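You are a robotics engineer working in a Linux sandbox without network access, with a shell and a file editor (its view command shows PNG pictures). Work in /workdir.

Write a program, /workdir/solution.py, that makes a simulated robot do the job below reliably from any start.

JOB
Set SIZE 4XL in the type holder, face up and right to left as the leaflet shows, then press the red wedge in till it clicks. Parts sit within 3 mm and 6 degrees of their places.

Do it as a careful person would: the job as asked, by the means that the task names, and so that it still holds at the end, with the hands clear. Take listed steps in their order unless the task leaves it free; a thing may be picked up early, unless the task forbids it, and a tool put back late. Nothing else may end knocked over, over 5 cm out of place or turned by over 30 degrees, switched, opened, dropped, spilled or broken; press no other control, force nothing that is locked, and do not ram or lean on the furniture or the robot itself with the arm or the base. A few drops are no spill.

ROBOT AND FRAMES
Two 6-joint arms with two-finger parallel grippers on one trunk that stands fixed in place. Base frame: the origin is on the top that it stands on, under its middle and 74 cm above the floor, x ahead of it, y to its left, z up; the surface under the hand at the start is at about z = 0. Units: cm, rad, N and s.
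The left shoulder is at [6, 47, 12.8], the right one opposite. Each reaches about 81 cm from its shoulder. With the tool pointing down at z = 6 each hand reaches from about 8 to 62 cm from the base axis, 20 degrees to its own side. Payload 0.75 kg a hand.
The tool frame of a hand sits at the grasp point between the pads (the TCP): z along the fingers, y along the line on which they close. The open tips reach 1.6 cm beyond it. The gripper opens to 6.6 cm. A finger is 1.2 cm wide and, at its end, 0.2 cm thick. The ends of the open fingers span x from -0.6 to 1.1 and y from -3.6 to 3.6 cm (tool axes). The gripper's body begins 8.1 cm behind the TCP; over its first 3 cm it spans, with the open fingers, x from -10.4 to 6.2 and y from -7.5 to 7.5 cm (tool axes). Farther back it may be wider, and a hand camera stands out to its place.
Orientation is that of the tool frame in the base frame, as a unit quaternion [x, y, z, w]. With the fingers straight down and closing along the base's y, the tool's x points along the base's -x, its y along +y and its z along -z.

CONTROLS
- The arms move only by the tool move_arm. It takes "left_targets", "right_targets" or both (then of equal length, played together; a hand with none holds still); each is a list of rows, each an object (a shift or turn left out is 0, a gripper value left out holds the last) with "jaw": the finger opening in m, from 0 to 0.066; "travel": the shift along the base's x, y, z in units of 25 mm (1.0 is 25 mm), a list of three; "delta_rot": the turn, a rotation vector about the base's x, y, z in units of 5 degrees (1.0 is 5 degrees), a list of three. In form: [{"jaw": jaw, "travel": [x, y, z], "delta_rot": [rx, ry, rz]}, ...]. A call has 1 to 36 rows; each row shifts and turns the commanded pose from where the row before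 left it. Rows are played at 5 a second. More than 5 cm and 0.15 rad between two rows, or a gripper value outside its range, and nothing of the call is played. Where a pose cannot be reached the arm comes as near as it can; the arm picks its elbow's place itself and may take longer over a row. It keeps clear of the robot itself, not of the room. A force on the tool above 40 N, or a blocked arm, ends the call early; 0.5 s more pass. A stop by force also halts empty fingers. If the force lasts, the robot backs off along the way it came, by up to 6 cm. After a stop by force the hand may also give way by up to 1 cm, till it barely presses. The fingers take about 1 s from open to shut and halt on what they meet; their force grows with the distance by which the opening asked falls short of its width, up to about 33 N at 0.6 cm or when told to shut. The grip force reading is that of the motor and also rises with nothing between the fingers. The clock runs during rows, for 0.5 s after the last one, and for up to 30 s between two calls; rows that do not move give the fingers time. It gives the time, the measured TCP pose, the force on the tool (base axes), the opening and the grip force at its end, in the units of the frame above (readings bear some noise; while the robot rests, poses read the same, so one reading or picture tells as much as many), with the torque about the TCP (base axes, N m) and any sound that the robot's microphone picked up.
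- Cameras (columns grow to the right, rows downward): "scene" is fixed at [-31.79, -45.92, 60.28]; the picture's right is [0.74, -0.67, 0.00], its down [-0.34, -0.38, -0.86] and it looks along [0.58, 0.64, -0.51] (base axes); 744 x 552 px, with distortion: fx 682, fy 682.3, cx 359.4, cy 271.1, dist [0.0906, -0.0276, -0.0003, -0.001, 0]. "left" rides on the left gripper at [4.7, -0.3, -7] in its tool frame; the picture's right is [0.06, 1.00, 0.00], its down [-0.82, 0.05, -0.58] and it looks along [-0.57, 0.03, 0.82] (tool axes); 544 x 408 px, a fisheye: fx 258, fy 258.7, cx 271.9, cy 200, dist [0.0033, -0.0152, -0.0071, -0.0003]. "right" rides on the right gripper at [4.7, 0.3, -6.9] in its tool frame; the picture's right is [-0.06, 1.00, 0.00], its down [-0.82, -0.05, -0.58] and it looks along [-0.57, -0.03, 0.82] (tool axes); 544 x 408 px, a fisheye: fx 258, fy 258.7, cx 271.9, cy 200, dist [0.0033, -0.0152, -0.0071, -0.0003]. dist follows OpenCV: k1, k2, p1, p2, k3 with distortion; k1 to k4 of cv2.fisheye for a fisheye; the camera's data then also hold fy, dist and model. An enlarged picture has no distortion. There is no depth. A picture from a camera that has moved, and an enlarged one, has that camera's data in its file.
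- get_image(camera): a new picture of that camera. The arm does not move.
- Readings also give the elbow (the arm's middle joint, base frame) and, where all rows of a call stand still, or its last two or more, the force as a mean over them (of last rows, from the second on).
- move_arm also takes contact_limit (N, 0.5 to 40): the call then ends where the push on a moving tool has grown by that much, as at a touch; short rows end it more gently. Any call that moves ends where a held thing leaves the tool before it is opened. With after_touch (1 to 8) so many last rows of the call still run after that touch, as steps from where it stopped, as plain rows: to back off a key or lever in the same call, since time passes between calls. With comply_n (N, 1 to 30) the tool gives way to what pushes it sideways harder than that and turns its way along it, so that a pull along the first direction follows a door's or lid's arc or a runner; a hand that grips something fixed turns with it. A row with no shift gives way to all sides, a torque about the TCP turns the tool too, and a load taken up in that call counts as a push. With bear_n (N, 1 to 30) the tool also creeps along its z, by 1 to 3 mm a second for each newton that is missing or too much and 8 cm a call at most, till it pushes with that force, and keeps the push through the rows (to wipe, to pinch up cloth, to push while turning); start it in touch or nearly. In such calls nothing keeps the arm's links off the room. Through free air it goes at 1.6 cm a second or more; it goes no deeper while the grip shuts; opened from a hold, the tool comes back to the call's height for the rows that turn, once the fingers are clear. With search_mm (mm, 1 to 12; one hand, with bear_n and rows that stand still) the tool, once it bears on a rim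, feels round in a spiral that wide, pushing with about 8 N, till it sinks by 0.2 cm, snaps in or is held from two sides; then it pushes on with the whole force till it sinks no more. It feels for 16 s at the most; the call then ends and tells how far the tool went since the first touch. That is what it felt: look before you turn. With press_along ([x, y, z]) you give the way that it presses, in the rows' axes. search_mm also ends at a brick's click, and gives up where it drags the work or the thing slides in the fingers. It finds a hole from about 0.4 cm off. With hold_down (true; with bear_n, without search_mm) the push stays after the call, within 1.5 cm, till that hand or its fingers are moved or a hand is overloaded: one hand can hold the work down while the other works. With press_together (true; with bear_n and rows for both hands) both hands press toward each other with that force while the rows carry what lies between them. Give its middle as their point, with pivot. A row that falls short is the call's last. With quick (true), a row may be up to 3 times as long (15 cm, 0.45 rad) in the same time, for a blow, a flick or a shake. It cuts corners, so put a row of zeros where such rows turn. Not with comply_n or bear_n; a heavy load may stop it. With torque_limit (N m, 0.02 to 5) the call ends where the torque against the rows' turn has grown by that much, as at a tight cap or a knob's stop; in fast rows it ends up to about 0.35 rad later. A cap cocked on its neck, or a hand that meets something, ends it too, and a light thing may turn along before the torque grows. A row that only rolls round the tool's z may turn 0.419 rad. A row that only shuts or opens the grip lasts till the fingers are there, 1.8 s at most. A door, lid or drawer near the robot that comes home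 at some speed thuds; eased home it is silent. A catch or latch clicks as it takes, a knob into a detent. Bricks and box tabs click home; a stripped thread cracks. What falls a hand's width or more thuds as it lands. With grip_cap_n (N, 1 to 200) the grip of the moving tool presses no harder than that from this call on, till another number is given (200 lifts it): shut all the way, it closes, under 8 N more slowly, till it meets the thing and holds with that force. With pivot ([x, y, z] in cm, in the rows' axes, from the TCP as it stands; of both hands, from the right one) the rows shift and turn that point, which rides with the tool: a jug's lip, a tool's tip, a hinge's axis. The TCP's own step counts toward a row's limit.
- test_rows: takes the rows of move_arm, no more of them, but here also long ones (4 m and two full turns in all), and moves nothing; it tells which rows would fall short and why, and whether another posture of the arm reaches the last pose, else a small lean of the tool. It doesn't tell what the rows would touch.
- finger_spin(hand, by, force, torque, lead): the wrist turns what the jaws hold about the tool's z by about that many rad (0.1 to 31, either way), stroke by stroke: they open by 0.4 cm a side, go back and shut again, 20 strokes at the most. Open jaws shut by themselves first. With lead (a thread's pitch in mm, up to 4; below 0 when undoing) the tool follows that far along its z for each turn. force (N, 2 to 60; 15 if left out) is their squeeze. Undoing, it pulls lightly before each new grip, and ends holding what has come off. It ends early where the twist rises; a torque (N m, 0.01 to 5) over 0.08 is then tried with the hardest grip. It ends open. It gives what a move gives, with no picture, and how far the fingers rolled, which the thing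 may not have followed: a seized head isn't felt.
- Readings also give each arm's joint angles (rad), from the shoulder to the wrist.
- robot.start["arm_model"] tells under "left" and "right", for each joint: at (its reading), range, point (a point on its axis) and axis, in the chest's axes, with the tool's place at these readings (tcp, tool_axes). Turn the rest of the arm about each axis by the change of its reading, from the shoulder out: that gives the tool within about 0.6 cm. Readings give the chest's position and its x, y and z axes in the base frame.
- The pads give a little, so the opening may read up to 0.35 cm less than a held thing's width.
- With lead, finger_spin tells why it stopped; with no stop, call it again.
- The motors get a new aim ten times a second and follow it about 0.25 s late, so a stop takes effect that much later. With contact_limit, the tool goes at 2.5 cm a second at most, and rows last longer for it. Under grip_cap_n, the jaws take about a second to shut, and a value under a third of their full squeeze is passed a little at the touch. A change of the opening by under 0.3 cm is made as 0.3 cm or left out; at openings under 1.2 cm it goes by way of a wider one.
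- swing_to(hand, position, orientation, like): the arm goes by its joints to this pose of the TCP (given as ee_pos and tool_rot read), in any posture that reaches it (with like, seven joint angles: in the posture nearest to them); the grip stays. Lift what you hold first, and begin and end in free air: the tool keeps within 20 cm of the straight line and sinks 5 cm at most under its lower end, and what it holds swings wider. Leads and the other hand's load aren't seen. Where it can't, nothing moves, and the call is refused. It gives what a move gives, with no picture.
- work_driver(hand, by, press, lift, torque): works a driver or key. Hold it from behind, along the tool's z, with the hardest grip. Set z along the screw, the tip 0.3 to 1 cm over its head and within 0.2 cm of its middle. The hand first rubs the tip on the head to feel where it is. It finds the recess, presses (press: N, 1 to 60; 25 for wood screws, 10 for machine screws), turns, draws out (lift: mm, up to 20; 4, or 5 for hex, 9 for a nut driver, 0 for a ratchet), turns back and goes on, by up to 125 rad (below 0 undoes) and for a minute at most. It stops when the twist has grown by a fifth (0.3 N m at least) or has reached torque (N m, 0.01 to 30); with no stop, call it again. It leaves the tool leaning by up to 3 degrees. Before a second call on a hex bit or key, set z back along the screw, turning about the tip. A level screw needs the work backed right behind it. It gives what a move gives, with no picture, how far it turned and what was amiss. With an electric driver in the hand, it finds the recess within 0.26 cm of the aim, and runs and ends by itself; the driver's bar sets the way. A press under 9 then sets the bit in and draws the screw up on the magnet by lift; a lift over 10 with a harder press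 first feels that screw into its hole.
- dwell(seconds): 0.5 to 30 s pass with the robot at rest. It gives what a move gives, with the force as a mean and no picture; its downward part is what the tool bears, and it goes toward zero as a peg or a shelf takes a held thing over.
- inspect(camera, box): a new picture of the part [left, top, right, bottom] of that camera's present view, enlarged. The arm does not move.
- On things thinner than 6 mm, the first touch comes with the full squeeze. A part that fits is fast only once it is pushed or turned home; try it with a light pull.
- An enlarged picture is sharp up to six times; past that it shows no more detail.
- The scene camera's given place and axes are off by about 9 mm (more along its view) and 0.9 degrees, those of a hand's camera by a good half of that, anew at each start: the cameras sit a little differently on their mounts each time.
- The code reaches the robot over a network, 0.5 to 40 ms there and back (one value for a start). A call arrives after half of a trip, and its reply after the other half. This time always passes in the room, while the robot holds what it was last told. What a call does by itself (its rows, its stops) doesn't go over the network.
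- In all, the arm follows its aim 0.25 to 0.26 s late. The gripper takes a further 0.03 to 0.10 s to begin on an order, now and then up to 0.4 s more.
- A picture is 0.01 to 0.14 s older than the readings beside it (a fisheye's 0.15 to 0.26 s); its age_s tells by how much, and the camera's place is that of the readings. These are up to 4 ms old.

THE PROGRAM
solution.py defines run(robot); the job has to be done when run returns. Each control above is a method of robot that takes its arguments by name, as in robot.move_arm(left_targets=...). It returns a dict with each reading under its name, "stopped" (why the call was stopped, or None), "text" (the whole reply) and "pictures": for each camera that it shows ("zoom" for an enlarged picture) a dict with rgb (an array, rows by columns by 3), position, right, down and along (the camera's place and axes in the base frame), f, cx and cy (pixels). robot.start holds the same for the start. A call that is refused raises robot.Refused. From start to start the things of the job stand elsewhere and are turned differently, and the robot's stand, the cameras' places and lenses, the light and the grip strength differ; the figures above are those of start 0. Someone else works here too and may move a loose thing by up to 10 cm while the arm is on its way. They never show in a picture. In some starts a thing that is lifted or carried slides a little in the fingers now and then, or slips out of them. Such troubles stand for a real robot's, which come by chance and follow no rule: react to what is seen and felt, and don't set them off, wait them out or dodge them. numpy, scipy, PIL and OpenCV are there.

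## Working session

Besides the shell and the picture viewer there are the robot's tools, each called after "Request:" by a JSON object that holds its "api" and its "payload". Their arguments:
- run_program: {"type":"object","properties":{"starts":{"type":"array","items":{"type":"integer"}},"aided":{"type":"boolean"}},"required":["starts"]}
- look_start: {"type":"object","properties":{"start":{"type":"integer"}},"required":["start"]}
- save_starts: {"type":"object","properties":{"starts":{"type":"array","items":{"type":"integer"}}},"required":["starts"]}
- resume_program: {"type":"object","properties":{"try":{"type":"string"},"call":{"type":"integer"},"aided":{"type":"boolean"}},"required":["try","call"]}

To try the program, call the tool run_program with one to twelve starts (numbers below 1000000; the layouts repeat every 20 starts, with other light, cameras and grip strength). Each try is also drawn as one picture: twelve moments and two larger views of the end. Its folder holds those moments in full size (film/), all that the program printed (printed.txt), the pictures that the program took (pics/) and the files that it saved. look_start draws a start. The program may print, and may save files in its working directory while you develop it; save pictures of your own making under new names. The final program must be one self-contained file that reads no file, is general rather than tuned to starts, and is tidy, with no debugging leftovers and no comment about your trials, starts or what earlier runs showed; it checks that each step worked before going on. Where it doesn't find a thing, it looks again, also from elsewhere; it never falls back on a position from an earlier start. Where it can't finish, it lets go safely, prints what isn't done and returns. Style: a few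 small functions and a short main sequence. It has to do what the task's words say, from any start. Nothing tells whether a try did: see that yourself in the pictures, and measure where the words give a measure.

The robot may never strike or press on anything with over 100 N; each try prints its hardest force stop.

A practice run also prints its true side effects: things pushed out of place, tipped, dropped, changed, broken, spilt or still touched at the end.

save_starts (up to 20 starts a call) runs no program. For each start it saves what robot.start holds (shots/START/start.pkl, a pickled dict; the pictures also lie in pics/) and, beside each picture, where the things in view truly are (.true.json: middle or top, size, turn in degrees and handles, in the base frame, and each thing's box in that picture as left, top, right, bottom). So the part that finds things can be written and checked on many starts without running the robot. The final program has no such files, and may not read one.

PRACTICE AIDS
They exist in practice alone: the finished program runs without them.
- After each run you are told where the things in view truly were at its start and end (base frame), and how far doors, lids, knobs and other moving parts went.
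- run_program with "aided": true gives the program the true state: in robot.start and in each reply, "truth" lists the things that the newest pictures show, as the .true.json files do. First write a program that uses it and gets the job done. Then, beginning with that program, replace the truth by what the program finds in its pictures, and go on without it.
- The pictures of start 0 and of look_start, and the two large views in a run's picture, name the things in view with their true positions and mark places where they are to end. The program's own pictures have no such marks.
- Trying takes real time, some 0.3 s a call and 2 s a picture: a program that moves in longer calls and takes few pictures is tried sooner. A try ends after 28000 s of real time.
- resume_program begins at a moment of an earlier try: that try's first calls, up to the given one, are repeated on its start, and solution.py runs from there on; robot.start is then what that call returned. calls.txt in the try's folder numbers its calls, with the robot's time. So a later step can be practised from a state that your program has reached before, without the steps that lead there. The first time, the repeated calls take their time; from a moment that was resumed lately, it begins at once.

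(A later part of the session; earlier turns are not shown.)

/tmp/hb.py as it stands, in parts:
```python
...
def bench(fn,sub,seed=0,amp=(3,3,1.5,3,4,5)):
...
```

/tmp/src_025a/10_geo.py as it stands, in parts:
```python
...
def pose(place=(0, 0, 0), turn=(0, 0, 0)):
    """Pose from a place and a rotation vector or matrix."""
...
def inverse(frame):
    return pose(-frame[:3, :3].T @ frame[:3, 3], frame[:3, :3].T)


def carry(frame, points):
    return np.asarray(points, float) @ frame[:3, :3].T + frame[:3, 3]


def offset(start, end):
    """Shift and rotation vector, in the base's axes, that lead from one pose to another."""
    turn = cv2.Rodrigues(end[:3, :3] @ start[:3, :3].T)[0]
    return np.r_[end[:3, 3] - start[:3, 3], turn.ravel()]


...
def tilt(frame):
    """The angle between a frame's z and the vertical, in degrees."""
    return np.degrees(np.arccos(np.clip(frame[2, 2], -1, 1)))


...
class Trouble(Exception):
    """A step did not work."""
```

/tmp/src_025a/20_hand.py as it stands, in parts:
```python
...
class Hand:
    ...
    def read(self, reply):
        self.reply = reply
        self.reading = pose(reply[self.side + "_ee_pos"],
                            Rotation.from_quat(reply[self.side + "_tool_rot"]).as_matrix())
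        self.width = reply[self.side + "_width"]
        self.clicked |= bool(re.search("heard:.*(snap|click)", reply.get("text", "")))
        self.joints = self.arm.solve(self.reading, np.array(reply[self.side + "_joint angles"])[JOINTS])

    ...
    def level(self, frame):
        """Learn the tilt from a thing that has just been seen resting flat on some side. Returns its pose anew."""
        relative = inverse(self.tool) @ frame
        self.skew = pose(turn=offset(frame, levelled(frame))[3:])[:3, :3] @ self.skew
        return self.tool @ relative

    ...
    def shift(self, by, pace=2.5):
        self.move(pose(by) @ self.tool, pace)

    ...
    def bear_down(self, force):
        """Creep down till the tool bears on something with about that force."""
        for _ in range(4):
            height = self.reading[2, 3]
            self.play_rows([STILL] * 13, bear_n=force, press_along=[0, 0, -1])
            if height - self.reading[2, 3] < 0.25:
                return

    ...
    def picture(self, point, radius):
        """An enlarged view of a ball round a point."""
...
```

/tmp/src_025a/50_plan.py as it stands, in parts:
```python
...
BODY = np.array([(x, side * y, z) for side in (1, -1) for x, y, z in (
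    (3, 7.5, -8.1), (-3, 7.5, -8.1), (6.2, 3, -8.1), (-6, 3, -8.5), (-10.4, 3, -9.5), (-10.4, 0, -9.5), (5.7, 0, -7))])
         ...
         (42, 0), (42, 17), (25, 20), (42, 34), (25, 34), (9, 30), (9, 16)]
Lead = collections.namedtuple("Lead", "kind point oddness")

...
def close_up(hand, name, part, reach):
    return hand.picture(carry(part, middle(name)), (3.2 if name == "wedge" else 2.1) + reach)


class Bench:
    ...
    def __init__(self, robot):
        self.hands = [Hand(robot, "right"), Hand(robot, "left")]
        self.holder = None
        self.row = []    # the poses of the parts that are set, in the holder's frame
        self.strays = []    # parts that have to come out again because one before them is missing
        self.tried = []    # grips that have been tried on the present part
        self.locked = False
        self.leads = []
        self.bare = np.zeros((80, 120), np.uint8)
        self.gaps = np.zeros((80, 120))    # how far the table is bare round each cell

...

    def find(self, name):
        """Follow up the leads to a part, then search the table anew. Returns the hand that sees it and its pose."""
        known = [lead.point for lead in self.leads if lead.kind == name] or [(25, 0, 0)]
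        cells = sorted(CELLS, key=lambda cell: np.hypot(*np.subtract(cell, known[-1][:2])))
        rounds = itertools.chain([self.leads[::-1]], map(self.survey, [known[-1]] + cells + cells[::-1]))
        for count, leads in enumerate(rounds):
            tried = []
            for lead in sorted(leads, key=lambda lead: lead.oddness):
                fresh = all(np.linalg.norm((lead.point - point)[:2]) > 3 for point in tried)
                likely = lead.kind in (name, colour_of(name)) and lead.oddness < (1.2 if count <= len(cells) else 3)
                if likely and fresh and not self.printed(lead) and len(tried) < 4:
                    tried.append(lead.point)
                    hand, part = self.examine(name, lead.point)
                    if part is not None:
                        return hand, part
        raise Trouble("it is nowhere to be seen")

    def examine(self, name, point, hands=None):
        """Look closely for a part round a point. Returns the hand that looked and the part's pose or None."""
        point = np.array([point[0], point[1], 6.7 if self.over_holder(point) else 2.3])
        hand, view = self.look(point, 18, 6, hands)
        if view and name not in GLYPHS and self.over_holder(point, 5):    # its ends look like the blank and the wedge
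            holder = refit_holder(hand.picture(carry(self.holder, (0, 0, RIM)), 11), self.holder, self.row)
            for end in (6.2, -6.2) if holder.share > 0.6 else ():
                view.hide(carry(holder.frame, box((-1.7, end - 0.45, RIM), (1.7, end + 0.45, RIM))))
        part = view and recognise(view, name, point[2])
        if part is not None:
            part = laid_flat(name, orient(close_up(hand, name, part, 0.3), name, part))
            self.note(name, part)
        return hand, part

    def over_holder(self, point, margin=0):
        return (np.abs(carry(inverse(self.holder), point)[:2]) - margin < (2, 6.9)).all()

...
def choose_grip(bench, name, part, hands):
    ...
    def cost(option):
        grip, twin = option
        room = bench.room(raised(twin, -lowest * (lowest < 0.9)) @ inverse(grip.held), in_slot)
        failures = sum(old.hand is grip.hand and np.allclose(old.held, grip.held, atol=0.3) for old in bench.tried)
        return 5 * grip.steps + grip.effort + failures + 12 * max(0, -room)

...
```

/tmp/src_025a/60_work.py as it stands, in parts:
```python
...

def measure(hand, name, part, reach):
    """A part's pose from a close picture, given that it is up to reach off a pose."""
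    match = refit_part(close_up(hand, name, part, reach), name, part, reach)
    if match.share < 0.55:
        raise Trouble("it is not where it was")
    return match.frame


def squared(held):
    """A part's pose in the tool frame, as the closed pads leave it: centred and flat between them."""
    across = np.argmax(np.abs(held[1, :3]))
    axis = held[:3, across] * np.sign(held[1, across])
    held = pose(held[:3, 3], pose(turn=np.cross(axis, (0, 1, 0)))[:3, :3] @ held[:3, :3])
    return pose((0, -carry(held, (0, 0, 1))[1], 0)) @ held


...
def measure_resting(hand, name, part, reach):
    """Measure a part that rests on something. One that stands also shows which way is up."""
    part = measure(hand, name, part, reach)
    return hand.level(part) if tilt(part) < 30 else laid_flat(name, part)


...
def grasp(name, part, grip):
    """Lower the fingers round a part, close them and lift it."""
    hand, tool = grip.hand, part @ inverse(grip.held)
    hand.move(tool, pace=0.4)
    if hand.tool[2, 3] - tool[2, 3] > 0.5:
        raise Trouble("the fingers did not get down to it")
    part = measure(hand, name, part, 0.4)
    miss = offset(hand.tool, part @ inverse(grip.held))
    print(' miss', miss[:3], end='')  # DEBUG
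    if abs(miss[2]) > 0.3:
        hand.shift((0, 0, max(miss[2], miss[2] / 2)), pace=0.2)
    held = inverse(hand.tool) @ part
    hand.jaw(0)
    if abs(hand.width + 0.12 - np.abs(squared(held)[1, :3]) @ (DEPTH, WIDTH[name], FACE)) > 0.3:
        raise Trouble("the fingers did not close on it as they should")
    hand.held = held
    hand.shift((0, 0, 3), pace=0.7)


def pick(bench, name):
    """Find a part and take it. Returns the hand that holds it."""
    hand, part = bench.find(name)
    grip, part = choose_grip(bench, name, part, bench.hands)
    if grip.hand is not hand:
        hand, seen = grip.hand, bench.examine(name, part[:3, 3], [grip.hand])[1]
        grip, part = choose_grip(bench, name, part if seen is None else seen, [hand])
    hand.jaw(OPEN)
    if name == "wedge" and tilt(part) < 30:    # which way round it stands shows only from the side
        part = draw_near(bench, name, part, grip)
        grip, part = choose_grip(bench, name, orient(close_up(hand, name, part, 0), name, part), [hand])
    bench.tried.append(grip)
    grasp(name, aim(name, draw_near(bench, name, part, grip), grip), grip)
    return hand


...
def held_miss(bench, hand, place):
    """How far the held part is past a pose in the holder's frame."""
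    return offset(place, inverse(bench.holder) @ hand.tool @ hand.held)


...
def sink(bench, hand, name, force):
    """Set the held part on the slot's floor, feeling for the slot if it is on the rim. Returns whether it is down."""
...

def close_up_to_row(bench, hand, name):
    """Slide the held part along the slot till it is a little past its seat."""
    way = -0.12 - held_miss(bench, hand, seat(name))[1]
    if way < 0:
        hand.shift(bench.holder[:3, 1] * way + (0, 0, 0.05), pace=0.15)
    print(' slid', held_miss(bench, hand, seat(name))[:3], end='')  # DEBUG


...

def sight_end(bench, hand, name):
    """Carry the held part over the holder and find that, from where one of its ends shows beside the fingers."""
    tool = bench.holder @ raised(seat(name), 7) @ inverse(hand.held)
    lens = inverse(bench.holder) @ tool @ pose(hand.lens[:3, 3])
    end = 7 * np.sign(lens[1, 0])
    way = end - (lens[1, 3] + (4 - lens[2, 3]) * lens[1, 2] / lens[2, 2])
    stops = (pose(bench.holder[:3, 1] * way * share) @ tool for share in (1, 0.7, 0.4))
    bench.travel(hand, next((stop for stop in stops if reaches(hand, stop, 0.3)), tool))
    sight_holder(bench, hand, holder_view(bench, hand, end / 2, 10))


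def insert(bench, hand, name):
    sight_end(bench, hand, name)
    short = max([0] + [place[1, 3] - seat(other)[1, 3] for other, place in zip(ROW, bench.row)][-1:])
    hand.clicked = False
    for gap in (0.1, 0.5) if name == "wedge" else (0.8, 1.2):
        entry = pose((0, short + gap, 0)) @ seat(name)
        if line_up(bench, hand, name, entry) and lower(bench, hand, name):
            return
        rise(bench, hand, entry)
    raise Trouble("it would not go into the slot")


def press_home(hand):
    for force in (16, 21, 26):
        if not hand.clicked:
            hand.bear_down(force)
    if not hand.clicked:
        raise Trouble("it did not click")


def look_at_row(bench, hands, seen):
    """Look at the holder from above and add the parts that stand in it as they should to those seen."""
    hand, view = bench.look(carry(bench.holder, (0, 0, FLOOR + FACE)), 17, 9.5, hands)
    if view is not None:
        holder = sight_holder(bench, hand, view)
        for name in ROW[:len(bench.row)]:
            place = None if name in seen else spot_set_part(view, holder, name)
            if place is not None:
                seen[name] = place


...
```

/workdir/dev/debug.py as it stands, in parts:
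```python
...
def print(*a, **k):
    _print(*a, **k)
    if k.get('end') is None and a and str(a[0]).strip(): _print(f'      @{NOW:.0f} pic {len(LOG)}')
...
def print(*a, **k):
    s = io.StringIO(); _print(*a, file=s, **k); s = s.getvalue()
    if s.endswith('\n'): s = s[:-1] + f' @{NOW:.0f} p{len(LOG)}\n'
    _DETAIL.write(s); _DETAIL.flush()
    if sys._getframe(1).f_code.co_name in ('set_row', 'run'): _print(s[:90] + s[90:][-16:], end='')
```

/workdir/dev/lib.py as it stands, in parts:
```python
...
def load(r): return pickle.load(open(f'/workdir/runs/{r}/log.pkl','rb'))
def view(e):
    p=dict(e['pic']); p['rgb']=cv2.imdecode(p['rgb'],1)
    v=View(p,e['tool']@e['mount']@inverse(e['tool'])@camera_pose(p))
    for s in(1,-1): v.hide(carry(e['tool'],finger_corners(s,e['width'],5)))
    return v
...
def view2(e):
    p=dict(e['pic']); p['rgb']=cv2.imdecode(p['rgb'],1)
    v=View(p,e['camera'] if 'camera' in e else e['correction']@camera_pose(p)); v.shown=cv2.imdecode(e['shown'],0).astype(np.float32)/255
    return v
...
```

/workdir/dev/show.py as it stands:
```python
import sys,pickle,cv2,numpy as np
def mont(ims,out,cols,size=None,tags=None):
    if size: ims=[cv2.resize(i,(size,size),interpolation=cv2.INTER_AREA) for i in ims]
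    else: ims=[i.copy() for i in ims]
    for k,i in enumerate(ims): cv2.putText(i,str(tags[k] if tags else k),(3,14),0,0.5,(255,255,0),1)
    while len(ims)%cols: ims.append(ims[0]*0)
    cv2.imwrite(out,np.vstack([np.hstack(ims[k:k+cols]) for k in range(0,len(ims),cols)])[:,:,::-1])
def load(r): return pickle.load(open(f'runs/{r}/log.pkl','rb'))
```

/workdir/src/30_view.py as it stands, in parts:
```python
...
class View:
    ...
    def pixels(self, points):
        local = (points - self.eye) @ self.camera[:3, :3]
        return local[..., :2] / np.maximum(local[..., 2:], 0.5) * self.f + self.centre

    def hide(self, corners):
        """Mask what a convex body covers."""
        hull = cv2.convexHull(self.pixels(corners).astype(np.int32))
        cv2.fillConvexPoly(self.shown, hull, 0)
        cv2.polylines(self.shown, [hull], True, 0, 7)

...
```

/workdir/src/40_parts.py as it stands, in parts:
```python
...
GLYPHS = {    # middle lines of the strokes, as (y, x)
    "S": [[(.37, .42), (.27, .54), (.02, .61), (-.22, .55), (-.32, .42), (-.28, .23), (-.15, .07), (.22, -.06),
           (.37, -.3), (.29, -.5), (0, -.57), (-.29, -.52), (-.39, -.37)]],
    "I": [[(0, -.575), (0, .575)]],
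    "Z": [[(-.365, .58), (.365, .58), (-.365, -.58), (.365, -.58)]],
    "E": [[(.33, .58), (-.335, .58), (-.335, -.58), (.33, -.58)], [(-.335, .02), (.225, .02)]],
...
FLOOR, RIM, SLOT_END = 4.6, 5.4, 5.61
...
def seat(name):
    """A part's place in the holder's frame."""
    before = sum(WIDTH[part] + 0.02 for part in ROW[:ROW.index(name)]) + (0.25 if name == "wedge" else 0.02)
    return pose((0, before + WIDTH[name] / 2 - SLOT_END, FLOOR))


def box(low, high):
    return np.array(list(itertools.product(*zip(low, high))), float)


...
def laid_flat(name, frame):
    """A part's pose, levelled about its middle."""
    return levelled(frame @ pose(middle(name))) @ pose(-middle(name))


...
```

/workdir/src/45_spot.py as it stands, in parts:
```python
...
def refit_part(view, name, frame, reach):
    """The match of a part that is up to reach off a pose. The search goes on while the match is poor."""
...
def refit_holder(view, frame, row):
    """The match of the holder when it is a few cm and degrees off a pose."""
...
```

```bash
cd /workdir; cp solution.py /tmp/solution_024.py; cat > solution.py <<'EOF'
import numpy as np
def run(robot):
    def show(tag, r):
        t = robot.get_image(camera='left').get('truth') or []
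        w = [x for x in t if 'wedge' in str(x.get('name', x)) or 'letter l' in str(x.get('name', x))or 'holder' in str(x.get('name', x))]
        heard = r['text'][r['text'].find('heard'):][:60] if 'heard' in r['text'] else ''
        print(tag, r['left_ee_pos'], r['left_force'], heard, [{k: v for k, v in x.items() if k in ('name','middle','top','turn','position','tilt')} for x in w] if w else str(t)[:600])
    S = {"travel": [0, 0, 0]}
    show('start', robot.start)
    r = robot.move_arm(left_targets=[S] * 13, bear_n=12, press_along=[0, 0, -1]); show('bear', r); print(r['text'][:900])
    for k in range(4):
        r = robot.move_arm(left_targets=[{"travel": [0, .04, 0]}, S]); show('shift', r)
        r = robot.move_arm(left_targets=[S] * 13, bear_n=12, press_along=[0, 0, -1]); show('bear', r)
EOF
```

```text
(no output)
```

Request:
{"api": "resume_program", "payload": {"try": "024_start15", "call": 541, "aided": true}}

```text
start 15: the program ran to its end; ended at 807 s after 19 calls; force stops 0; side effects: type wedge is still touched; picture: runs/025_start15/film.png
truly, at the start (base frame, cm): letter s type middle [22.6, -27.7, 1.2], turned 59.0 degrees; letter i type middle [32.8, 18.6, 1.2], turned -115.0 degrees; letter z type middle [16.7, -13.5, 1.2], turned -13.0 degrees; letter e type middle [20.6, 32.2, 1.2], turned -172.0 degrees; blank type middle [31.4, 23.5, 1.0], turned -16.0 degrees; figure four type middle [36.0, -19.9, 1.2], turned -106.0 degrees; letter x type middle [10.5, 27.8, 1.2], turned 156.0 degrees; letter l type middle [6.2, -17.9, 2.5], turned 97.0 degrees; locking wedge middle [9.5, 11.8, 2.0], turned 64.0 degrees; letter t type middle [27.5, -18.3, 2.4], turned -90.0 degrees; type leaflet middle [48.5, 8.2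, 13.3], turned -90.0 degrees; sample label middle [34.0, -1.0, 0.1], turned -87.0 degrees; type stick middle [27.5, 20.5, 0.9], turned -90.0 degrees; type stick middle [27.5, -22.5, 0.9], turned -90.0 degrees; letter m type middle [11.2, 22.0, 2.4], turned -117.0 degrees; type stick middle [7.0, -15.9, 0.9], turned -112.0 degrees
truly, at the end (base frame, cm): letter s type middle [23.5, -5.9, 5.8], turned -90.0 degrees; letter i type middle [23.5, -4.9, 5.8], turned 90.0 degrees; letter z type middle [23.5, -3.9, 5.8], turned -90.0 degrees; letter e type middle [23.5, -2.8, 5.8], turned -90.0 degrees; blank type middle [23.5, -1.7, 5.6], turned 90.0 degrees; figure four type middle [23.5, -0.6, 5.8], turned -90.0 degrees; letter x type middle [23.5, 0.8, 5.8], turned 90.0 degrees; letter l type middle [23.5, 2.0, 5.8], turned -90.0 degrees; locking wedge middle [23.5, 3.4, 6.7], turned 90.0 degrees; sample label middle [34.0, -1.0, 0.1], turned -87.0 degrees; type stick middle [27.5, 20.5, 0.9], turned -90.0 degrees; letter m type middle [11.2, 22.0, 2.4], turned -117.0 degrees; type stick middle [11.2, 22.0, 0.9], turned -117.0 degrees; letter t type middle [27.5, -18.3, 2.4], turned -90.0 degrees; type leaflet middle [48.5, 8.2, 13.3], turned -90.0 degrees; type stick middle [18.4, -20.1, 0.9], turned -58.0 degrees
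start [24.28, 5.18, 7.87] [0.2, 0.2, 4.9]  [{'name': 'letter l type', 'tilt': 0}, {'name': 'locking wedge', 'tilt': 1}]
bear [24.31, 5.13, 7.84] [-0.1, 1.3, 14.2]  [{'name': 'letter l type', 'tilt': 0}, {'name': 'locking wedge', 'tilt': 0}]
clock: 790.4
left_ee_pos: [24.31, 5.13, 7.84]
left_tool_rot: [-0.692, 0.721, 0.022, 0.007]
left_force: [-0.1, 1.3, 14.2]
left_mean force: [0.38, 1.15, 12.86]
left_wrist_torque: [0.14, 0.11, 0.03]
left_width: 1.71
left_gripper_force: 29.8
left_joint angles: [1.157, 0.442, 0.0, 1.456, 0.003, 1.29, 2.686]
left_elbow: [13.29, 30.31, 37.41]
right_ee_pos: [21.81, -33.32, 24.78]
right_tool_rot: [-0.001, 0.999, 0.029, -0.045]
right_force: [0.3, 0.9, 0.2]
right_mean force: [0.15, 0.02, -0.17]
right_wrist_torque: [-0.02, -0.01, -0.02]
right_width: 3.18
right_gripper_force: 0.1
right_joint angles: [0.618, -0.469, 0.0, 1.962, 0.101, 1.691, 0.625]
right_elbow: [-0.69, -51.8, 42.22]
left joints allow a turn about the tool's z of: [5.76, -0.349]
chest position: [-0.01, -0.0, 12.79]
chest axes: [[1.0, 0.0, 0.0001], [0.0, 1.0, 0.0], [-0.0001, 0.0, 1.0]]
shift [24.31, 5.13, 7.84] [-0.3, 1.8, 13.8]  [{'name': 'letter l type', 'tilt': 0}, {'name': 'locking wedge', 'tilt': 0}]
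bear [24.31, 5.14, 7.84] [1.4, 0.0, 12.6]  [{'name': 'letter l type', 'tilt': 0}, {'name': 'locking wedge', 'tilt': 0}]
shift [24.31, 5.14, 7.84] [0.6, -0.4, 13.8]  [{'name': 'letter l type', 'tilt': 0}, {'name': 'locking wedge', 'tilt': 0}]
bear [24.31, 5.15, 7.83] [0.4, -0.4, 14.2]  [{'name': 'letter l type', 'tilt': 0}, {'name': 'locking wedge', 'tilt': 0}]
shift [24.3, 5.17, 7.82] [1.7, -2.3, 12.5]  [{'name': 'letter l type', 'tilt': 0}, {'name': 'locking wedge', 'tilt': 0}]
bear [24.29, 5.2, 7.82] [0.9, -3.0, 12.8]  [{'name': 'letter l type', 'tilt': 0}, {'name': 'locking wedge', 'tilt': 0}]
shift [24.29, 5.2, 7.82] [1.1, -3.6, 13.4]  [{'name': 'letter l type', 'tilt': 0}, {'name': 'locking wedge', 'tilt': 0}]
bear [24.29, 5.21, 7.82] [1.1, -2.1, 12.3]  [{'name': 'letter l type', 'tilt': 0}, {'name': 'locking wedge', 'tilt': 0}]
```

```bash
cd /workdir; cat > solution.py <<'EOF'
import numpy as np
def run(robot):
    def show(tag, r, full=False):
        t = robot.get_image(camera='left').get('truth') or []
        w = [x for x in t if 'wedge' in str(x.get('name', x))]
        heard = r['text'][r['text'].find('heard'):][:40] if 'heard' in r['text'] else ''
        print(tag, r['left_ee_pos'], r['left_force'], heard, w if full else [v for k, v in w[0].items() if 'middle' in k or 'cm' in k or 'pos' in k][:2])
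    S = {"travel": [0, 0, 0]}
    r = robot.move_arm(left_targets=[S] * 13, bear_n=12, press_along=[0, 0, -1]); show('bear', r, True)
    for k in range(5):
        r = robot.move_arm(left_targets=[{"travel": [0, .05, 0.1]}, S]); show('shift', r)
        r = robot.move_arm(left_targets=[S] * 13, bear_n=12, press_along=[0, 0, -1]); show('bear', r)
        if 'heard' in r['text']: break
    for k in range(4):
        r = robot.move_arm(left_targets=[{"travel": [0, 0, 0.1]}, S]); show('pull', r)
EOF
```

```text
(no output)
```

Request:
{"api": "resume_program", "payload": {"try": "024_start15", "call": 541, "aided": true}}

```text
start 15: the program ran to its end; ended at 815 s after 30 calls; force stops 0; side effects: type wedge is still touched; picture: runs/026_start15/film.png
truly, at the start (base frame, cm): letter s type middle [22.6, -27.7, 1.2], turned 59.0 degrees; letter i type middle [32.8, 18.6, 1.2], turned -115.0 degrees; letter z type middle [16.7, -13.5, 1.2], turned -13.0 degrees; letter e type middle [20.6, 32.2, 1.2], turned -172.0 degrees; blank type middle [31.4, 23.5, 1.0], turned -16.0 degrees; figure four type middle [36.0, -19.9, 1.2], turned -106.0 degrees; letter x type middle [10.5, 27.8, 1.2], turned 156.0 degrees; letter l type middle [6.2, -17.9, 2.5], turned 97.0 degrees; locking wedge middle [9.5, 11.8, 2.0], turned 64.0 degrees; letter t type middle [27.5, -18.3, 2.4], turned -90.0 degrees; type leaflet middle [48.5, 8.2, 13.3], turned -90.0 degrees; sample label middle [34.0, -1.0, 0.1], turned -87.0 degrees; type stick middle [27.5, 20.5, 0.9], turned -90.0 degrees; type stick middle [27.5, -22.5, 0.9], turned -90.0 degrees; letter m type middle [11.2, 22.0, 2.4], turned -117.0 degrees; type stick middle [7.0, -15.9, 0.9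], turned -112.0 degrees
truly, at the end (base frame, cm): letter s type middle [23.5, -5.9, 5.8], turned -90.0 degrees; letter i type middle [23.5, -4.9, 5.8], turned 90.0 degrees; letter z type middle [23.5, -3.9, 5.8], turned -90.0 degrees; letter e type middle [23.5, -2.7, 5.8], turned -90.0 degrees; blank type middle [23.5, -1.7, 5.6], turned 90.0 degrees; figure four type middle [23.5, -0.6, 5.8], turned -90.0 degrees; letter x type middle [23.5, 0.8, 5.8], turned 90.0 degrees; letter l type middle [23.5, 2.0, 5.8], turned -90.0 degrees; locking wedge middle [23.5, 3.7, 6.8], turned 90.0 degrees; sample label middle [34.0, -1.0, 0.1], turned -87.0 degrees; type stick middle [27.5, 20.5, 0.9], turned -90.0 degrees; letter m type middle [11.2, 22.0, 2.4], turned -117.0 degrees; type stick middle [11.2, 22.0, 0.9], turned -117.0 degrees; letter t type middle [27.5, -18.3, 2.4], turned -90.0 degrees; type leaflet middle [48.5, 8.2, 13.3], turned -90.0 degrees; type stick middle [18.4, -20.1, 0.9], turned -58.0 degrees
bear [24.31, 5.13, 7.84] [0.3, 0.9, 14.4]  [{'name': 'locking wedge', 'centre': [23.5, 3.4, 6.7], 'size': [1.8, 1.8, 4.0], 'yaw': 90.0, 'tilt': 0, 'foot_top_z': [4.7, 8.8]}]
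shift [24.31, 5.13, 7.84] [1.7, -0.6, 11.0]  []
bear [24.31, 5.15, 7.84] [1.2, 0.0, 13.4]  []
shift [24.31, 5.15, 7.84] [0.8, -2.6, 9.4]  []
bear [24.3, 5.17, 7.83] [0.7, -1.1, 12.5]  []
shift [24.3, 5.18, 7.83] [1.9, -3.8, 9.9]  []
bear [24.29, 5.21, 7.82] [1.8, -3.2, 12.5]  []
shift [24.29, 5.22, 7.82] [1.3, -3.6, 11.3]  []
bear [24.3, 5.22, 7.82] [2.3, -3.5, 13.5]  []
shift [24.28, 5.38, 7.81] [2.5, -3.3, 10.6]  []
bear [24.26, 5.4, 7.8] [1.5, -4.0, 13.3]  []
pull [24.26, 5.4, 7.81] [0.7, -0.5, 9.0]  []
pull [24.25, 5.43, 7.81] [1.6, -2.4, 7.1]  []
pull [24.26, 5.43, 7.85] [1.7, -5.1, 1.4]  []
pull [24.25, 5.44, 7.88] [3.2, -6.6, -4.7]  []
```

```bash
cd /workdir; grep -n "" runs/024_start5/calls.txt | tail -16 | cut -d: -f2 | tr '\n' ';'; echo; grep -n "" runs/024_start0/calls.txt | tail -16 | cut -d: -f2 | tr '\n' ';'; tail -3 runs/024_start0/detail.txt | cut -c1-300; cat > solution.py <<'EOF'
import numpy as np
def run(robot):
    def show(tag, r):
        t = robot.get_image(camera='left').get('truth') or []
        w = [x for x in t if 'wedge' in str(x.get('name', x))][0]
        heard = r['text'][r['text'].find('heard'):][:40] if 'heard' in r['text'] else ''
        print(tag, r['left_ee_pos'], r['left_force'], heard, w['centre'], w['foot_top_z'], w['tilt'], w['yaw'])
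    S = {"travel": [0, 0, 0]}
    def bear(f):
        r = robot.move_arm(left_targets=[S] * 13, bear_n=f, press_along=[0, 0, -1]); show(f'bear{f}', r); return 'heard' in r['text']
    bear(12)
    for k in range(3):
        r = robot.move_arm(left_targets=[{"travel": [0, .08, 0.1]}, S]); show('shift', r)
    for f in (12, 16, 21, 26):
        if bear(f): break
    for k in range(6):
        r = robot.move_arm(left_targets=[{"travel": [0, 0, 0.15]}, S]); show('pull', r)
    for f in (3, 6, 9, 12, 16):
        if bear(f): break
EOF
```

```text
622 945.8 s inspect;623 946.1 s inspect;624 948.1 s move_arm;625 951.3 s move_arm;626 954.4 s move_arm;627 957.5 s move_arm;628 960.6 s move_arm;629 961.7 s move_arm;630 963.6 s move_arm;631 965.0 s move_arm;632 966.4 s move_arm;633 967.2 s move_arm;634 967.3 s inspect;635 969.8 s move_arm;636 970.9 s move_arm;637 976.2 s move_arm;
479 746.8 s move_arm;480 748.7 s move_arm;481 748.7 s inspect;482 749.0 s inspect;483 750.4 s move_arm;484 753.5 s move_arm;485 756.6 s move_arm;486 758.6 s move_arm;487 760.5 s move_arm;488 761.8 s move_arm;489 763.1 s move_arm;490 764.0 s move_arm;491 764.0 s inspect;492 766.4 s move_arm;493 767.5 s move_arm;494 771.3 s move_arm; miss [ 0.05 -0.12  0.03]
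wedge left steps 0 tip [-0.   -0.09  1.64] z [ 0.  0. -1.] cam 1.0 H0.99 s84 s72 [-0.07  0.06 -0.3 ] slid [-0.1   0.03  1.05] down [ 0.03 -0.16 -0.24] H0.99 S100 -0.04 I100 -0.04 Z99 -0.03 E99 -0.02 497 -0.00 X100 0.01 L96 0.06 w97 -0.02 @764 p145
The row is set and the wedge has clicked. @771 p145
```

Request:
{"api": "resume_program", "payload": {"try": "024_start15", "call": 541, "aided": true}}

```text
start 15: the program ran to its end; ended at 821 s after 34 calls; force stops 0; side effects: type wedge is still touched; picture: runs/027_start15/film.png
truly, at the start (base frame, cm): letter s type middle [22.6, -27.7, 1.2], turned 59.0 degrees; letter i type middle [32.8, 18.6, 1.2], turned -115.0 degrees; letter z type middle [16.7, -13.5, 1.2], turned -13.0 degrees; letter e type middle [20.6, 32.2, 1.2], turned -172.0 degrees; blank type middle [31.4, 23.5, 1.0], turned -16.0 degrees; figure four type middle [36.0, -19.9, 1.2], turned -106.0 degrees; letter x type middle [10.5, 27.8, 1.2], turned 156.0 degrees; letter l type middle [6.2, -17.9, 2.5], turned 97.0 degrees; locking wedge middle [9.5, 11.8, 2.0], turned 64.0 degrees; letter t type middle [27.5, -18.3, 2.4], turned -90.0 degrees; type leaflet middle [48.5, 8.2, 13.3], turned -90.0 degrees; sample label middle [34.0, -1.0, 0.1], turned -87.0 degrees; type stick middle [27.5, 20.5, 0.9], turned -90.0 degrees; type stick middle [27.5, -22.5, 0.9], turned -90.0 degrees; letter m type middle [11.2, 22.0, 2.4], turned -117.0 degrees; type stick middle [7.0, -15.9, 0.9], turned -112.0 degrees
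truly, at the end (base frame, cm): letter s type middle [23.5, -5.9, 5.8], turned -90.0 degrees; letter i type middle [23.5, -4.9, 5.8], turned 90.0 degrees; letter z type middle [23.5, -3.9, 5.8], turned -90.0 degrees; letter e type middle [23.5, -2.7, 5.8], turned -90.0 degrees; blank type middle [23.5, -1.7, 5.6], turned 90.0 degrees; figure four type middle [23.5, -0.6, 5.8], turned -90.0 degrees; letter x type middle [23.5, 0.8, 5.8], turned 90.0 degrees; letter l type middle [23.5, 2.0, 5.8], turned -90.0 degrees; locking wedge middle [23.5, 3.7, 6.6], turned 90.0 degrees; sample label middle [34.0, -1.0, 0.1], turned -87.0 degrees; type stick middle [27.5, 20.5, 0.9], turned -90.0 degrees; letter m type middle [11.2, 22.0, 2.4], turned -117.0 degrees; type stick middle [11.2, 22.0, 0.9], turned -117.0 degrees; letter t type middle [27.5, -18.3, 2.4], turned -90.0 degrees; type leaflet middle [48.5, 8.2, 13.3], turned -90.0 degrees; type stick middle [18.4, -20.1, 0.9], turned -58.0 degrees
bear12 [24.31, 5.13, 7.84] [0.3, 0.9, 14.4]  [23.5, 3.4, 6.7] [4.7, 8.8] 0 90.0
shift [24.31, 5.14, 7.84] [2.4, -2.9, 11.0]  [23.5, 3.4, 6.7] [4.7, 8.8] 0 90.0
shift [24.29, 5.2, 7.84] [3.0, -5.7, 8.1]  [23.5, 3.4, 6.7] [4.7, 8.8] 0 90.0
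shift [24.28, 5.41, 7.86] [4.3, -8.2, 4.5]  [23.5, 3.7, 6.7] [4.7, 8.8] 1 90.0
bear12 [24.26, 5.42, 7.83] [1.6, -4.7, 12.8]  [23.5, 3.7, 6.7] [4.7, 8.8] 0 90.0
bear16 [24.3, 5.43, 7.72] [1.5, 0.0, 16.9] heard: snap [23.5, 3.7, 6.6] [4.6, 8.7] 0 90.0
pull [24.3, 5.42, 7.71] [1.2, -2.6, 9.2]  [23.5, 3.7, 6.6] [4.6, 8.7] 0 90.0
pull [24.3, 5.42, 7.71] [0.4, -1.3, 4.1]  [23.5, 3.7, 6.6] [4.6, 8.7] 0 90.0
pull [24.3, 5.41, 7.72] [2.0, -4.7, -3.7]  [23.5, 3.7, 6.6] [4.6, 8.7] 0 90.0
pull [24.31, 5.41, 7.72] [3.9, -8.4, -9.6]  [23.5, 3.7, 6.6] [4.6, 8.7] 0 90.0
pull [24.28, 5.45, 7.77] [3.7, -7.5, -8.0] heard: pop [23.5, 3.7, 6.7] [4.7, 8.8] 1 90.0
pull [24.25, 5.51, 8.17] [3.9, -6.5, -6.3]  [23.5, 3.8, 7.0] [5.0, 9.1] 1 90.0
bear3 [24.25, 5.49, 7.89] [2.2, -6.6, 3.9]  [23.5, 3.7, 6.8] [4.7, 8.8] 2 90.0
bear6 [24.24, 5.49, 7.85] [3.6, -4.4, 7.3]  [23.5, 3.7, 6.7] [4.7, 8.8] 2 90.0
bear9 [24.24, 5.49, 7.84] [1.4, -3.8, 8.8]  [23.5, 3.7, 6.7] [4.7, 8.8] 2 90.0
bear12 [24.25, 5.46, 7.83] [1.0, -2.5, 13.4]  [23.5, 3.7, 6.7] [4.7, 8.8] 2 90.0
bear16 [24.27, 5.47, 7.72] [0.8, 0.1, 16.0] heard: snap [23.5, 3.7, 6.6] [4.6, 8.7] 1 90.0
```

```bash
cd /workdir; export OMP_NUM_THREADS=1; python - <<'EOF'
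p='/workdir/src/60_work.py'; s=open(p).read()
a=s.index('def close_up_to_row('); b=s.index('def sight_end(')
s=s[:a]+'''def slide_past(bench, hand, name, past):
    """Slide the held part along the slot, aiming so far past its seat."""
    way = past - held_miss(bench, hand, seat(name))[1]
    if way * past > 0:
        hand.shift(bench.holder[:3, 1] * way + (0, 0, 0.05), pace=0.15)
    print(' slid', held_miss(bench, hand, seat(name))[:3], end='')  # DEBUG


def lower(bench, hand, name):
    """Lower the held part into the slot and seat it: a type against the row, the wedge against the slot's end."""
    _, short, height = held_miss(bench, hand, seat(name))[:3]
    if name != "wedge":
        hand.shift((0, 0, 0.2 - height), pace=0.25)
    elif short > 0.15:    # the wedge has no room beside its seat
        slide_past(bench, hand, name, -0.05)
    if not sink(bench, hand, name, 4):
        return False
    slide_past(bench, hand, name, 0.25 if name == "wedge" else -0.12)
    return sink(bench, hand, name, 3)


'''+s[b:]
s=s.replace('for gap in (0.1, 0.5) if name','for gap in (0, 0.5) if name')
a=s.index('def press_home('); b=s.index('def look_at_row(')
s=s[:a]+'''def press_home(bench, hand):
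    """Press the wedge in. If it does not click, ease off, move it toward the slot's end and press harder."""
    for force in (17, 21, 26):
        hand.bear_down(force)
        if hand.clicked:
            return
        print(' no click', held_miss(bench, hand, seat("wedge"))[:3], end='')  # DEBUG
        hand.bear_down(3)
        hand.shift(0.35 * bench.holder[:3, 1], pace=0.15)
    raise Trouble("it did not click")


'''+s[b:]
s=s.replace('press_home(hand)','press_home(bench, hand)')
a=s.index('def measure('); b=s.index('def squared(')
s=s[:a]+'''def measure(hand, name, part, reach):
    """A part's match in a close picture, given that it is up to reach off a pose."""
    match = refit_part(close_up(hand, name, part, reach), name, part, reach)
    if match.share < 0.58:
        raise Trouble("it is not where it was")
    return match


'''+s[b:]
s=s.replace('''    part = measure(hand, name, part, reach)
    return hand.level(part) if tilt(part) < 30 else laid_flat(name, part)''','''    part, share, _ = measure(hand, name, part, reach)
    return hand.level(part) if tilt(part) < 30 and share > 0.72 else laid_flat(name, part)''')
s=s.replace('part = measure(hand, name, part, 0.4)\n','part = measure(hand, name, part, 0.4).frame\n')
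s=s.replace('''    bench.tried.append(grip)
''','''    bench.tried.append((grip, part[:3, 3]))
''')
open(p,'w').write(s)
p='/workdir/src/40_parts.py'; s=open(p).read()
s=s.replace('(0.25 if name == "wedge" else 0.02)','(0.23 if name == "wedge" else 0.02)')
open(p,'w').write(s)
p='/workdir/src/50_plan.py'; s=open(p).read()
s=s.replace('''        if view and name not in GLYPHS and self.over_holder(point, 5):    # its ends look like the blank and the wedge
            holder = refit_holder(hand.picture(carry(self.holder, (0, 0, RIM)), 11), self.holder, self.row)
            for end in (6.2, -6.2) if holder.share > 0.6 else ():
                view.hide(carry(holder.frame, box((-1.7, end - 0.45, RIM), (1.7, end + 0.45, RIM))))
''','''        if view and name in LOOKALIKES and self.over_holder(point, 7):
            holder = refit_holder(hand.picture(carry(self.holder, (0, 0, RIM)), 11), self.holder, self.row)
            for patch, end in itertools.product(LOOKALIKES[name] if holder.share > 0.6 else (), (1, -1)):
                view.hide(carry(holder.frame, patch * (1, end, 1)))
''')
s=s.replace('''Lead = collections''','''ENDS, EARS = box((-1.7, 5.75, RIM), (1.7, 6.65, RIM)), box((-1.1, 7.7, 0.54), (1.1, 9.7, 0.54))
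LOOKALIKES = {"wedge": [ENDS], "blank": [ENDS, EARS]}    # patches of the holder that can be taken for a part
Lead = collections''')
s=s.replace("# grips that have been tried on the present part","# the grips that have been tried on the present part, each with its place")
s=s.replace("for old in bench.tried)","for old, _ in bench.tried)")
s=s.replace('''            for lead in sorted(leads, key=lambda lead: lead.oddness):''','''            for lead in sorted(leads, key=self.distrust):''')
s=s.replace('''    def find(self, name):''','''    def distrust(self, lead):
        return lead.oddness + sum(np.linalg.norm((lead.point - place)[:2]) < 3 for _, place in self.tried)

    def find(self, name):''')
open(p,'w').write(s)
EOF
python dev/ls.py 024_start8 200 700
```

```text
37 l examine t202 37 | 38 l examine t206 83,87,94 | 39 l examine t206  | 40 l measure t213 98 | 41 l measure t217 95 | 42 l measure t219 95 | 43 l measure t222 100 | 44 l survey t227  | 45 l measure t242 95 | 46 l examine t268 62,64,100 | 47 l examine t268  | 48 l measure t271 81 | 49 l measure t274 81 | 50 l measure t275 83 | 51 l measure t278 89 | 52 l survey t281  | 53 l measure t296 95 | 54 l examine t316 62,67,97 | 55 l examine t316  | 56 l measure t330 84 | 57 l measure t332 66 | 58 l measure t333 67 | 59 l measure t336 76,76 | 60 l survey t345  | 61 l measure t356 88 | 62 l examine t369 65,64,90 | 63 l examine t369  | 64 l measure t380 97 | 65 l measure t383 98 | 66 l measure t384 69 | 67 l measure t388 85 | 68 l survey t391  | 69 l measure t402 72,87 | 70 l examine t422 78,81,100 | 71 l examine t422  | 72 l measure t436 97 | 73 l measure t443 96 | 74 l measure t445 84 | 75 l measure t448 99 | 76 l survey t451  | 77 l measure t459 99 | 78 l examine t478 68,58,97 | 79 l examine t478  | 80 l measure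 t494 88 | 81 l measure t496 67 | 82 l measure t497 64 | 83 l measure t500 75,79 | 84 l survey t510  | 85 l measure t525 94 | 86 l examine t540 94,74,100 | 87 l examine t540  | 88 l measure t552 93 | 89 l measure t556 79 | 90 l measure t558 91 | 91 l measure t560 84 | 92 l measure t563 77,91 | 93 l survey t571  | 94 l measure t581 98 | 95 l examine t601 93,93,93 | 96 l examine t601  | 97 l measure t611 89 | 98 l measure t613 78 | 99 l measure t614 85 | 100 l measure t618 57,89 | 101 l survey t626  | 102 l measure t640 74,88 | 103 l examine t654 88 | 104 l examine t654 72,72 | 105 l measure t667 85 | 106 l measure t669 87 | 107 l measure t671 93 | 108 l measure t674 95 | 109 l holder_ t685 93,94 | 110 l holder_ t688 76 | 111 l measure t688 91 | 112 l holder_ t692 57 | 113 l measure t692 93
```

```bash
cd /workdir; export OMP_NUM_THREADS=1; cat > /tmp/o.py <<'EOF'
exec(open('/workdir/dev/lib.py').read())
L=load(sys.argv[1]); ims=[];tags=[]
for i in map(int,sys.argv[2].split(',')):
    e=L[i]; v=view2(e); im=(255*(v.rgb/255.)**.7).astype(np.uint8)
    if e['fits']:
        f=e['fits'][-1]['frame']; a,b=v.pixels(carry(f,[(0,0,1),(0,0,2.6)])).astype(int)
        cv2.arrowedLine(im,tuple(a.tolist()),tuple(b.tolist()),(255,0,255),2)
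    ims.append(im); tags.append(f"{i} {e['tag']}")
mont(ims,'dev/a.png',6,270,tags)
EOF
python /tmp/o.py 024_start8 39,43,45,47,51,53,55,59,61,63,67,69,71,75,77,79,83,85,87,92,94,96,100,102
```

```text
(no output)
```

View /workdir/dev/a.png

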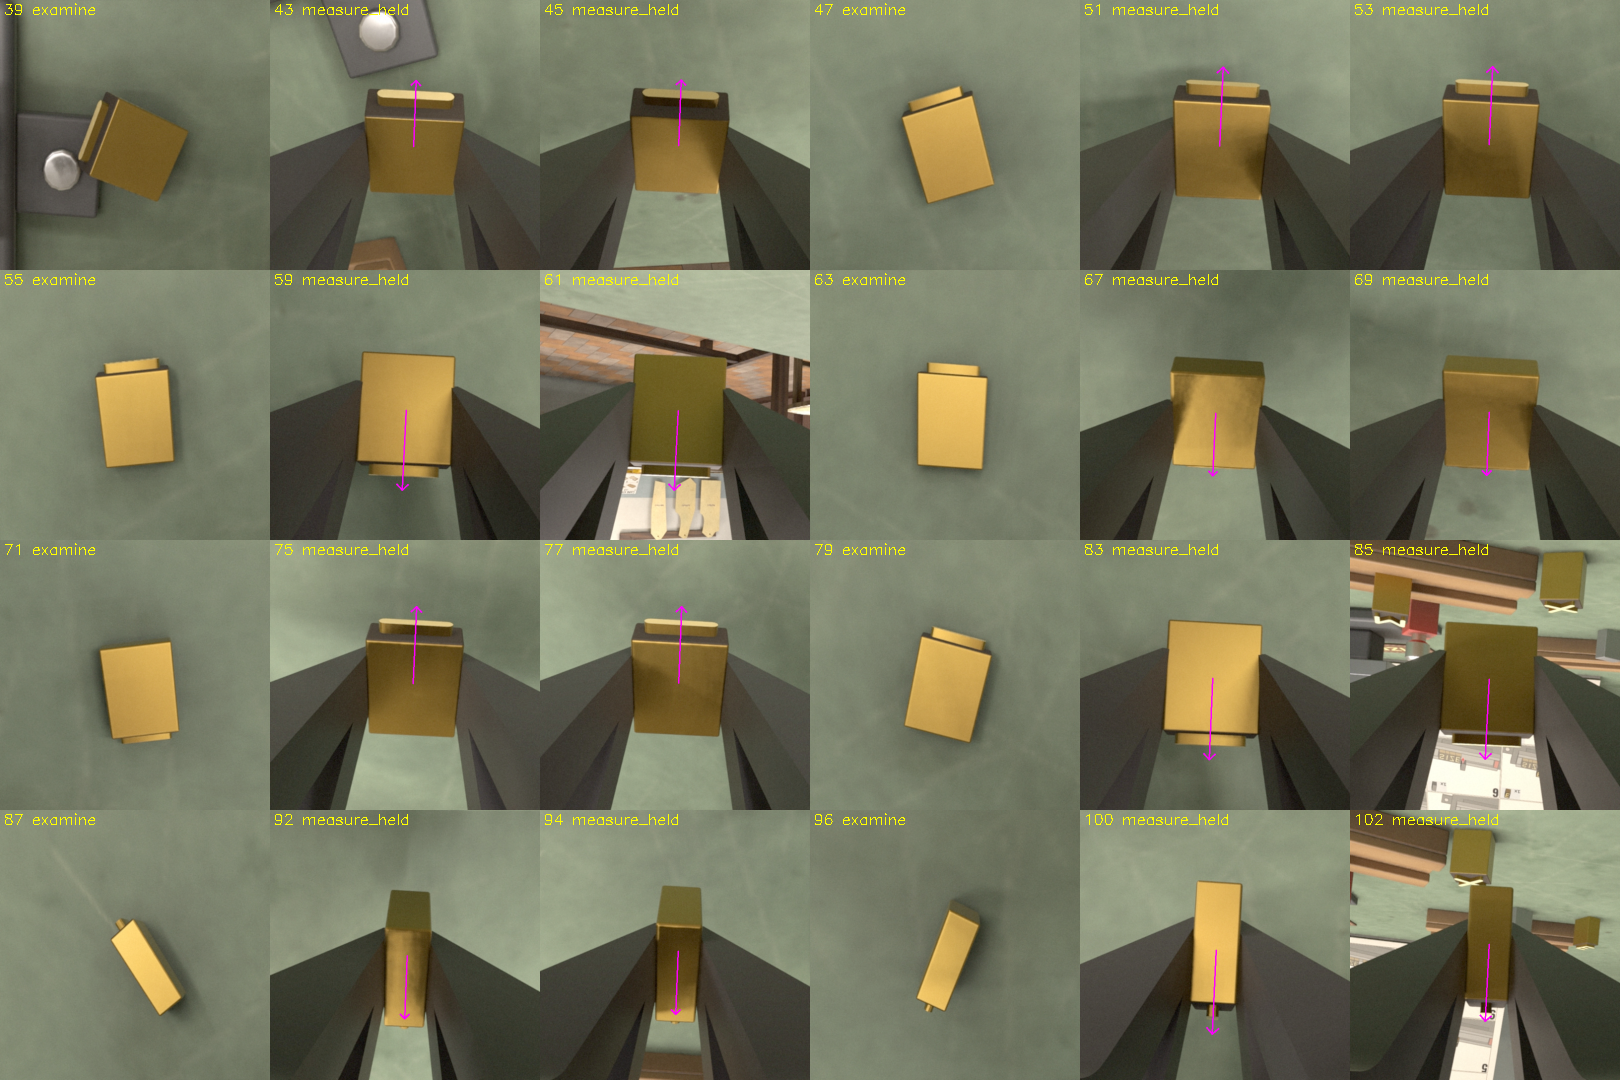

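```bash
cd /workdir; awk '$2>352 && $2<370' runs/024_start8/calls.txt | tr '\n' ';'; echo; awk '$2>522 && $2<541' runs/024_start8/calls.txt | tr '\n' ';'; python - <<'EOF'
exec(open('/workdir/dev/lib.py').read())
L=load('024_start8')
for i in (61,85,102):
    e=L[i]; p=e['tool']@inverse(e['tool'])@e['fits'][-1]['frame']
    print(i,'tool',e['tool'][:3,3],'z',e['tool'][:3,2],'x',e['tool'][:3,0],'part',p[:3,3],p[:3,2], 'body low over foot',carry(e['tool'],BODY)[:,2].min()-p[2,3], 'skew',np.degrees(offset(e['reading'],e['tool'])[3:]))
EOF
```

```text
237 353.5 s move_arm;238 354.6 s move_arm;239 356.4 s move_arm;240 356.4 s inspect;241 357.5 s move_arm;242 358.2 s move_arm;243 359.3 s move_arm;244 361.3 s move_arm;245 362.9 s move_arm;246 364.2 s move_arm;247 367.9 s move_arm;248 369.1 s move_arm;249 369.1 s inspect;250 369.5 s inspect;
336 523.1 s move_arm;337 524.8 s move_arm;338 524.8 s inspect;339 526.0 s move_arm;340 527.0 s move_arm;341 528.1 s move_arm;342 530.0 s move_arm;343 531.7 s move_arm;344 533.8 s move_arm;345 536.9 s move_arm;346 538.6 s move_arm;347 539.5 s move_arm;348 539.6 s inspect;349 540.0 s inspect;61 tool [11.12 28.74  7.91] z [-0.69 -0.4  -0.61] x [ 0.53  0.31 -0.79] part [ 9.92 28.05  5.96] [0.03 0.01 1.  ] body low over foot 1.6814647306537323 skew [ 2.13  0.81 -0.01]
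85 tool [ 6.52 28.22  7.99] z [ 0.78 -0.13 -0.62] x [-0.61  0.11 -0.79] part [ 7.89 27.99  6.03] [-0.03  0.    1.  ] body low over foot 1.7901254744860848 skew [ 2.13  0.81 -0.01]
102 tool [ 7.14 30.15  7.83] z [ 0.77  0.   -0.64] x [-0.64 -0.   -0.77] part [ 8.03 30.16  5.87] [ 0.14 -0.    0.99] body low over foot 2.076941573610325 skew [ 2.13  0.81 -0.01]
```

```bash
cd /workdir; cat > solution.py <<'EOF'
import numpy as np
def run(robot):
    def show(tag, r):
        t = robot.get_image(camera='left').get('truth') or []
        w = [x for x in t if 'letter i' in str(x.get('name', x))][0]
        print(tag, r['clock'], r['left_ee_pos'], r['left_force'], r['stopped'], w['centre'], w['foot_top_z'], w['tilt'], w['yaw'])
    S = {"travel": [0, 0, 0]}
    def bear(f):
        r = robot.move_arm(left_targets=[S] * 13, bear_n=f, press_along=[0, 0, -1]); show(f'bear{f}', r); return r
    show('start', robot.start); print(robot.start['left_joint angles'])
    r = bear(3); print([l for l in r['text'].split('\n') if not l.startswith(('left_', 'right_', 'chest'))])
    r = bear(3); r = bear(3)
    r = robot.move_arm(left_targets=[{"travel": [0, 0, -.2]}] * 2 + [S]); show('down', r);  print([l for l in r['text'].split('\n') if not l.startswith(('left_', 'right_', 'chest'))])
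EOF
```

```text
(no output)
```

Request:
{"api": "resume_program", "payload": {"try": "024_start8", "call": 241, "aided": true}}

```text
start 8: the program ran to its end; ended at 361 s after 9 calls; force stops 0; side effects: type i is still touched; picture: runs/028_start8/film.png
truly, at the start (base frame, cm): letter s type middle [32.8, -23.5, 1.2], turned -141.0 degrees; letter i type middle [32.8, 19.4, 0.9], turned -98.0 degrees; letter z type middle [28.8, -3.8, 1.2], turned -74.0 degrees; letter e type middle [33.3, 37.2, 1.2], turned -116.0 degrees; blank type middle [32.8, 31.8, 1.0], turned 141.0 degrees; figure four type middle [35.4, -17.6, 2.4], turned 91.0 degrees; letter x type middle [20.2, 28.6, 1.2], turned 9.0 degrees; letter l type middle [21.1, -12.3, 1.2], turned 142.0 degrees; locking wedge middle [27.0, 19.6, 2.0], turned -34.0 degrees; letter t type middle [36.7, -8.3, 2.4], turned -98.0 degrees; type stick middle [36.1, -12.4, 0.9], turned -98.0 degrees; type stick middle [28.0, -12.5, 0.9], turned -90.0 degrees; sample label middle [44.0, 9.0, 0.1], turned -87.0 degrees; type stick middle [37.5, 30.5, 0.9], turned -90.0 degrees; type leaflet middle [60.9, 10.8, 13.3], turned -94.0 degrees; letter m type middle [19.6, 20.7, 2.4], turned -112.0 degrees
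truly, at the end (base frame, cm): letter s type middle [33.5, 4.1, 5.8], turned -90.0 degrees; letter i type middle [10.2, 28.4, 4.7], turned -151.0 degrees; letter z type middle [28.8, -3.8, 1.2], turned -74.0 degrees; letter e type middle [33.3, 37.2, 1.2], turned -116.0 degrees; blank type middle [32.8, 31.8, 1.0], turned 141.0 degrees; figure four type middle [35.4, -17.6, 2.4], turned 91.0 degrees; letter x type middle [20.2, 28.6, 1.2], turned 9.0 degrees; letter l type middle [21.1, -12.3, 1.2], turned 142.0 degrees; locking wedge middle [27.0, 19.6, 2.0], turned -34.0 degrees; letter m type middle [19.6, 20.7, 2.4], turned -112.0 degrees; type stick middle [19.6, 20.7, 0.9], turned -112.0 degrees; type stick middle [37.5, 30.5, 0.9], turned -90.0 degrees; press ram middle [37.0, -44.8, 5.8], turned -90.0 degrees; lower die middle [37.0, -40.3, 3.7], turned -90.0 degrees; edge guide middle [27.2, -43.0, 1.0], turned 0.0 degrees; thumb nut middle [27.0, -50.5, 1.2], turned -90.0 degrees
start 357.5 [11.18, 28.69, 5.61] [0.4, 0.0, 1.6] None [10.3, 28.4, 4.8] [3.6, 6.0] 3 -151.0
[0.496, -0.042, 0.0, 2.604, 0.798, 1.264, -2.669]
bear3 358.2 [11.18, 28.69, 5.6] [0.6, 0.9, 1.5] None [10.3, 28.4, 4.8] [3.6, 6.0] 3 -151.0
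['clock: 358.2', "left hand out of reach, approached as far as the arm can: row 1 (row 1: the arm would meet the robot's body; short by 0.0 cm and 0.0 rad)", "left joints allow a turn about the tool's z of: [0.0, -2.443]"]
bear3 359.2 [11.15, 28.72, 5.49] [0.1, 0.0, 1.2] None [10.2, 28.4, 4.7] [3.5, 5.9] 3 -151.0
bear3 359.9 [11.14, 28.72, 5.48] [1.1, 0.8, 1.6] None [10.2, 28.4, 4.7] [3.5, 5.9] 3 -151.0
down 360.6 [11.14, 28.73, 5.48] [0.4, -0.1, 1.8] None [10.2, 28.4, 4.7] [3.5, 5.9] 3 -151.0
['clock: 360.6', "left hand out of reach, approached as far as the arm can: row 1 (row 1: the arm would meet the robot's body; short by 0.5 cm and 0.0 rad)", "left joints allow a turn about the tool's z of: [0.0, -2.443]"]
```

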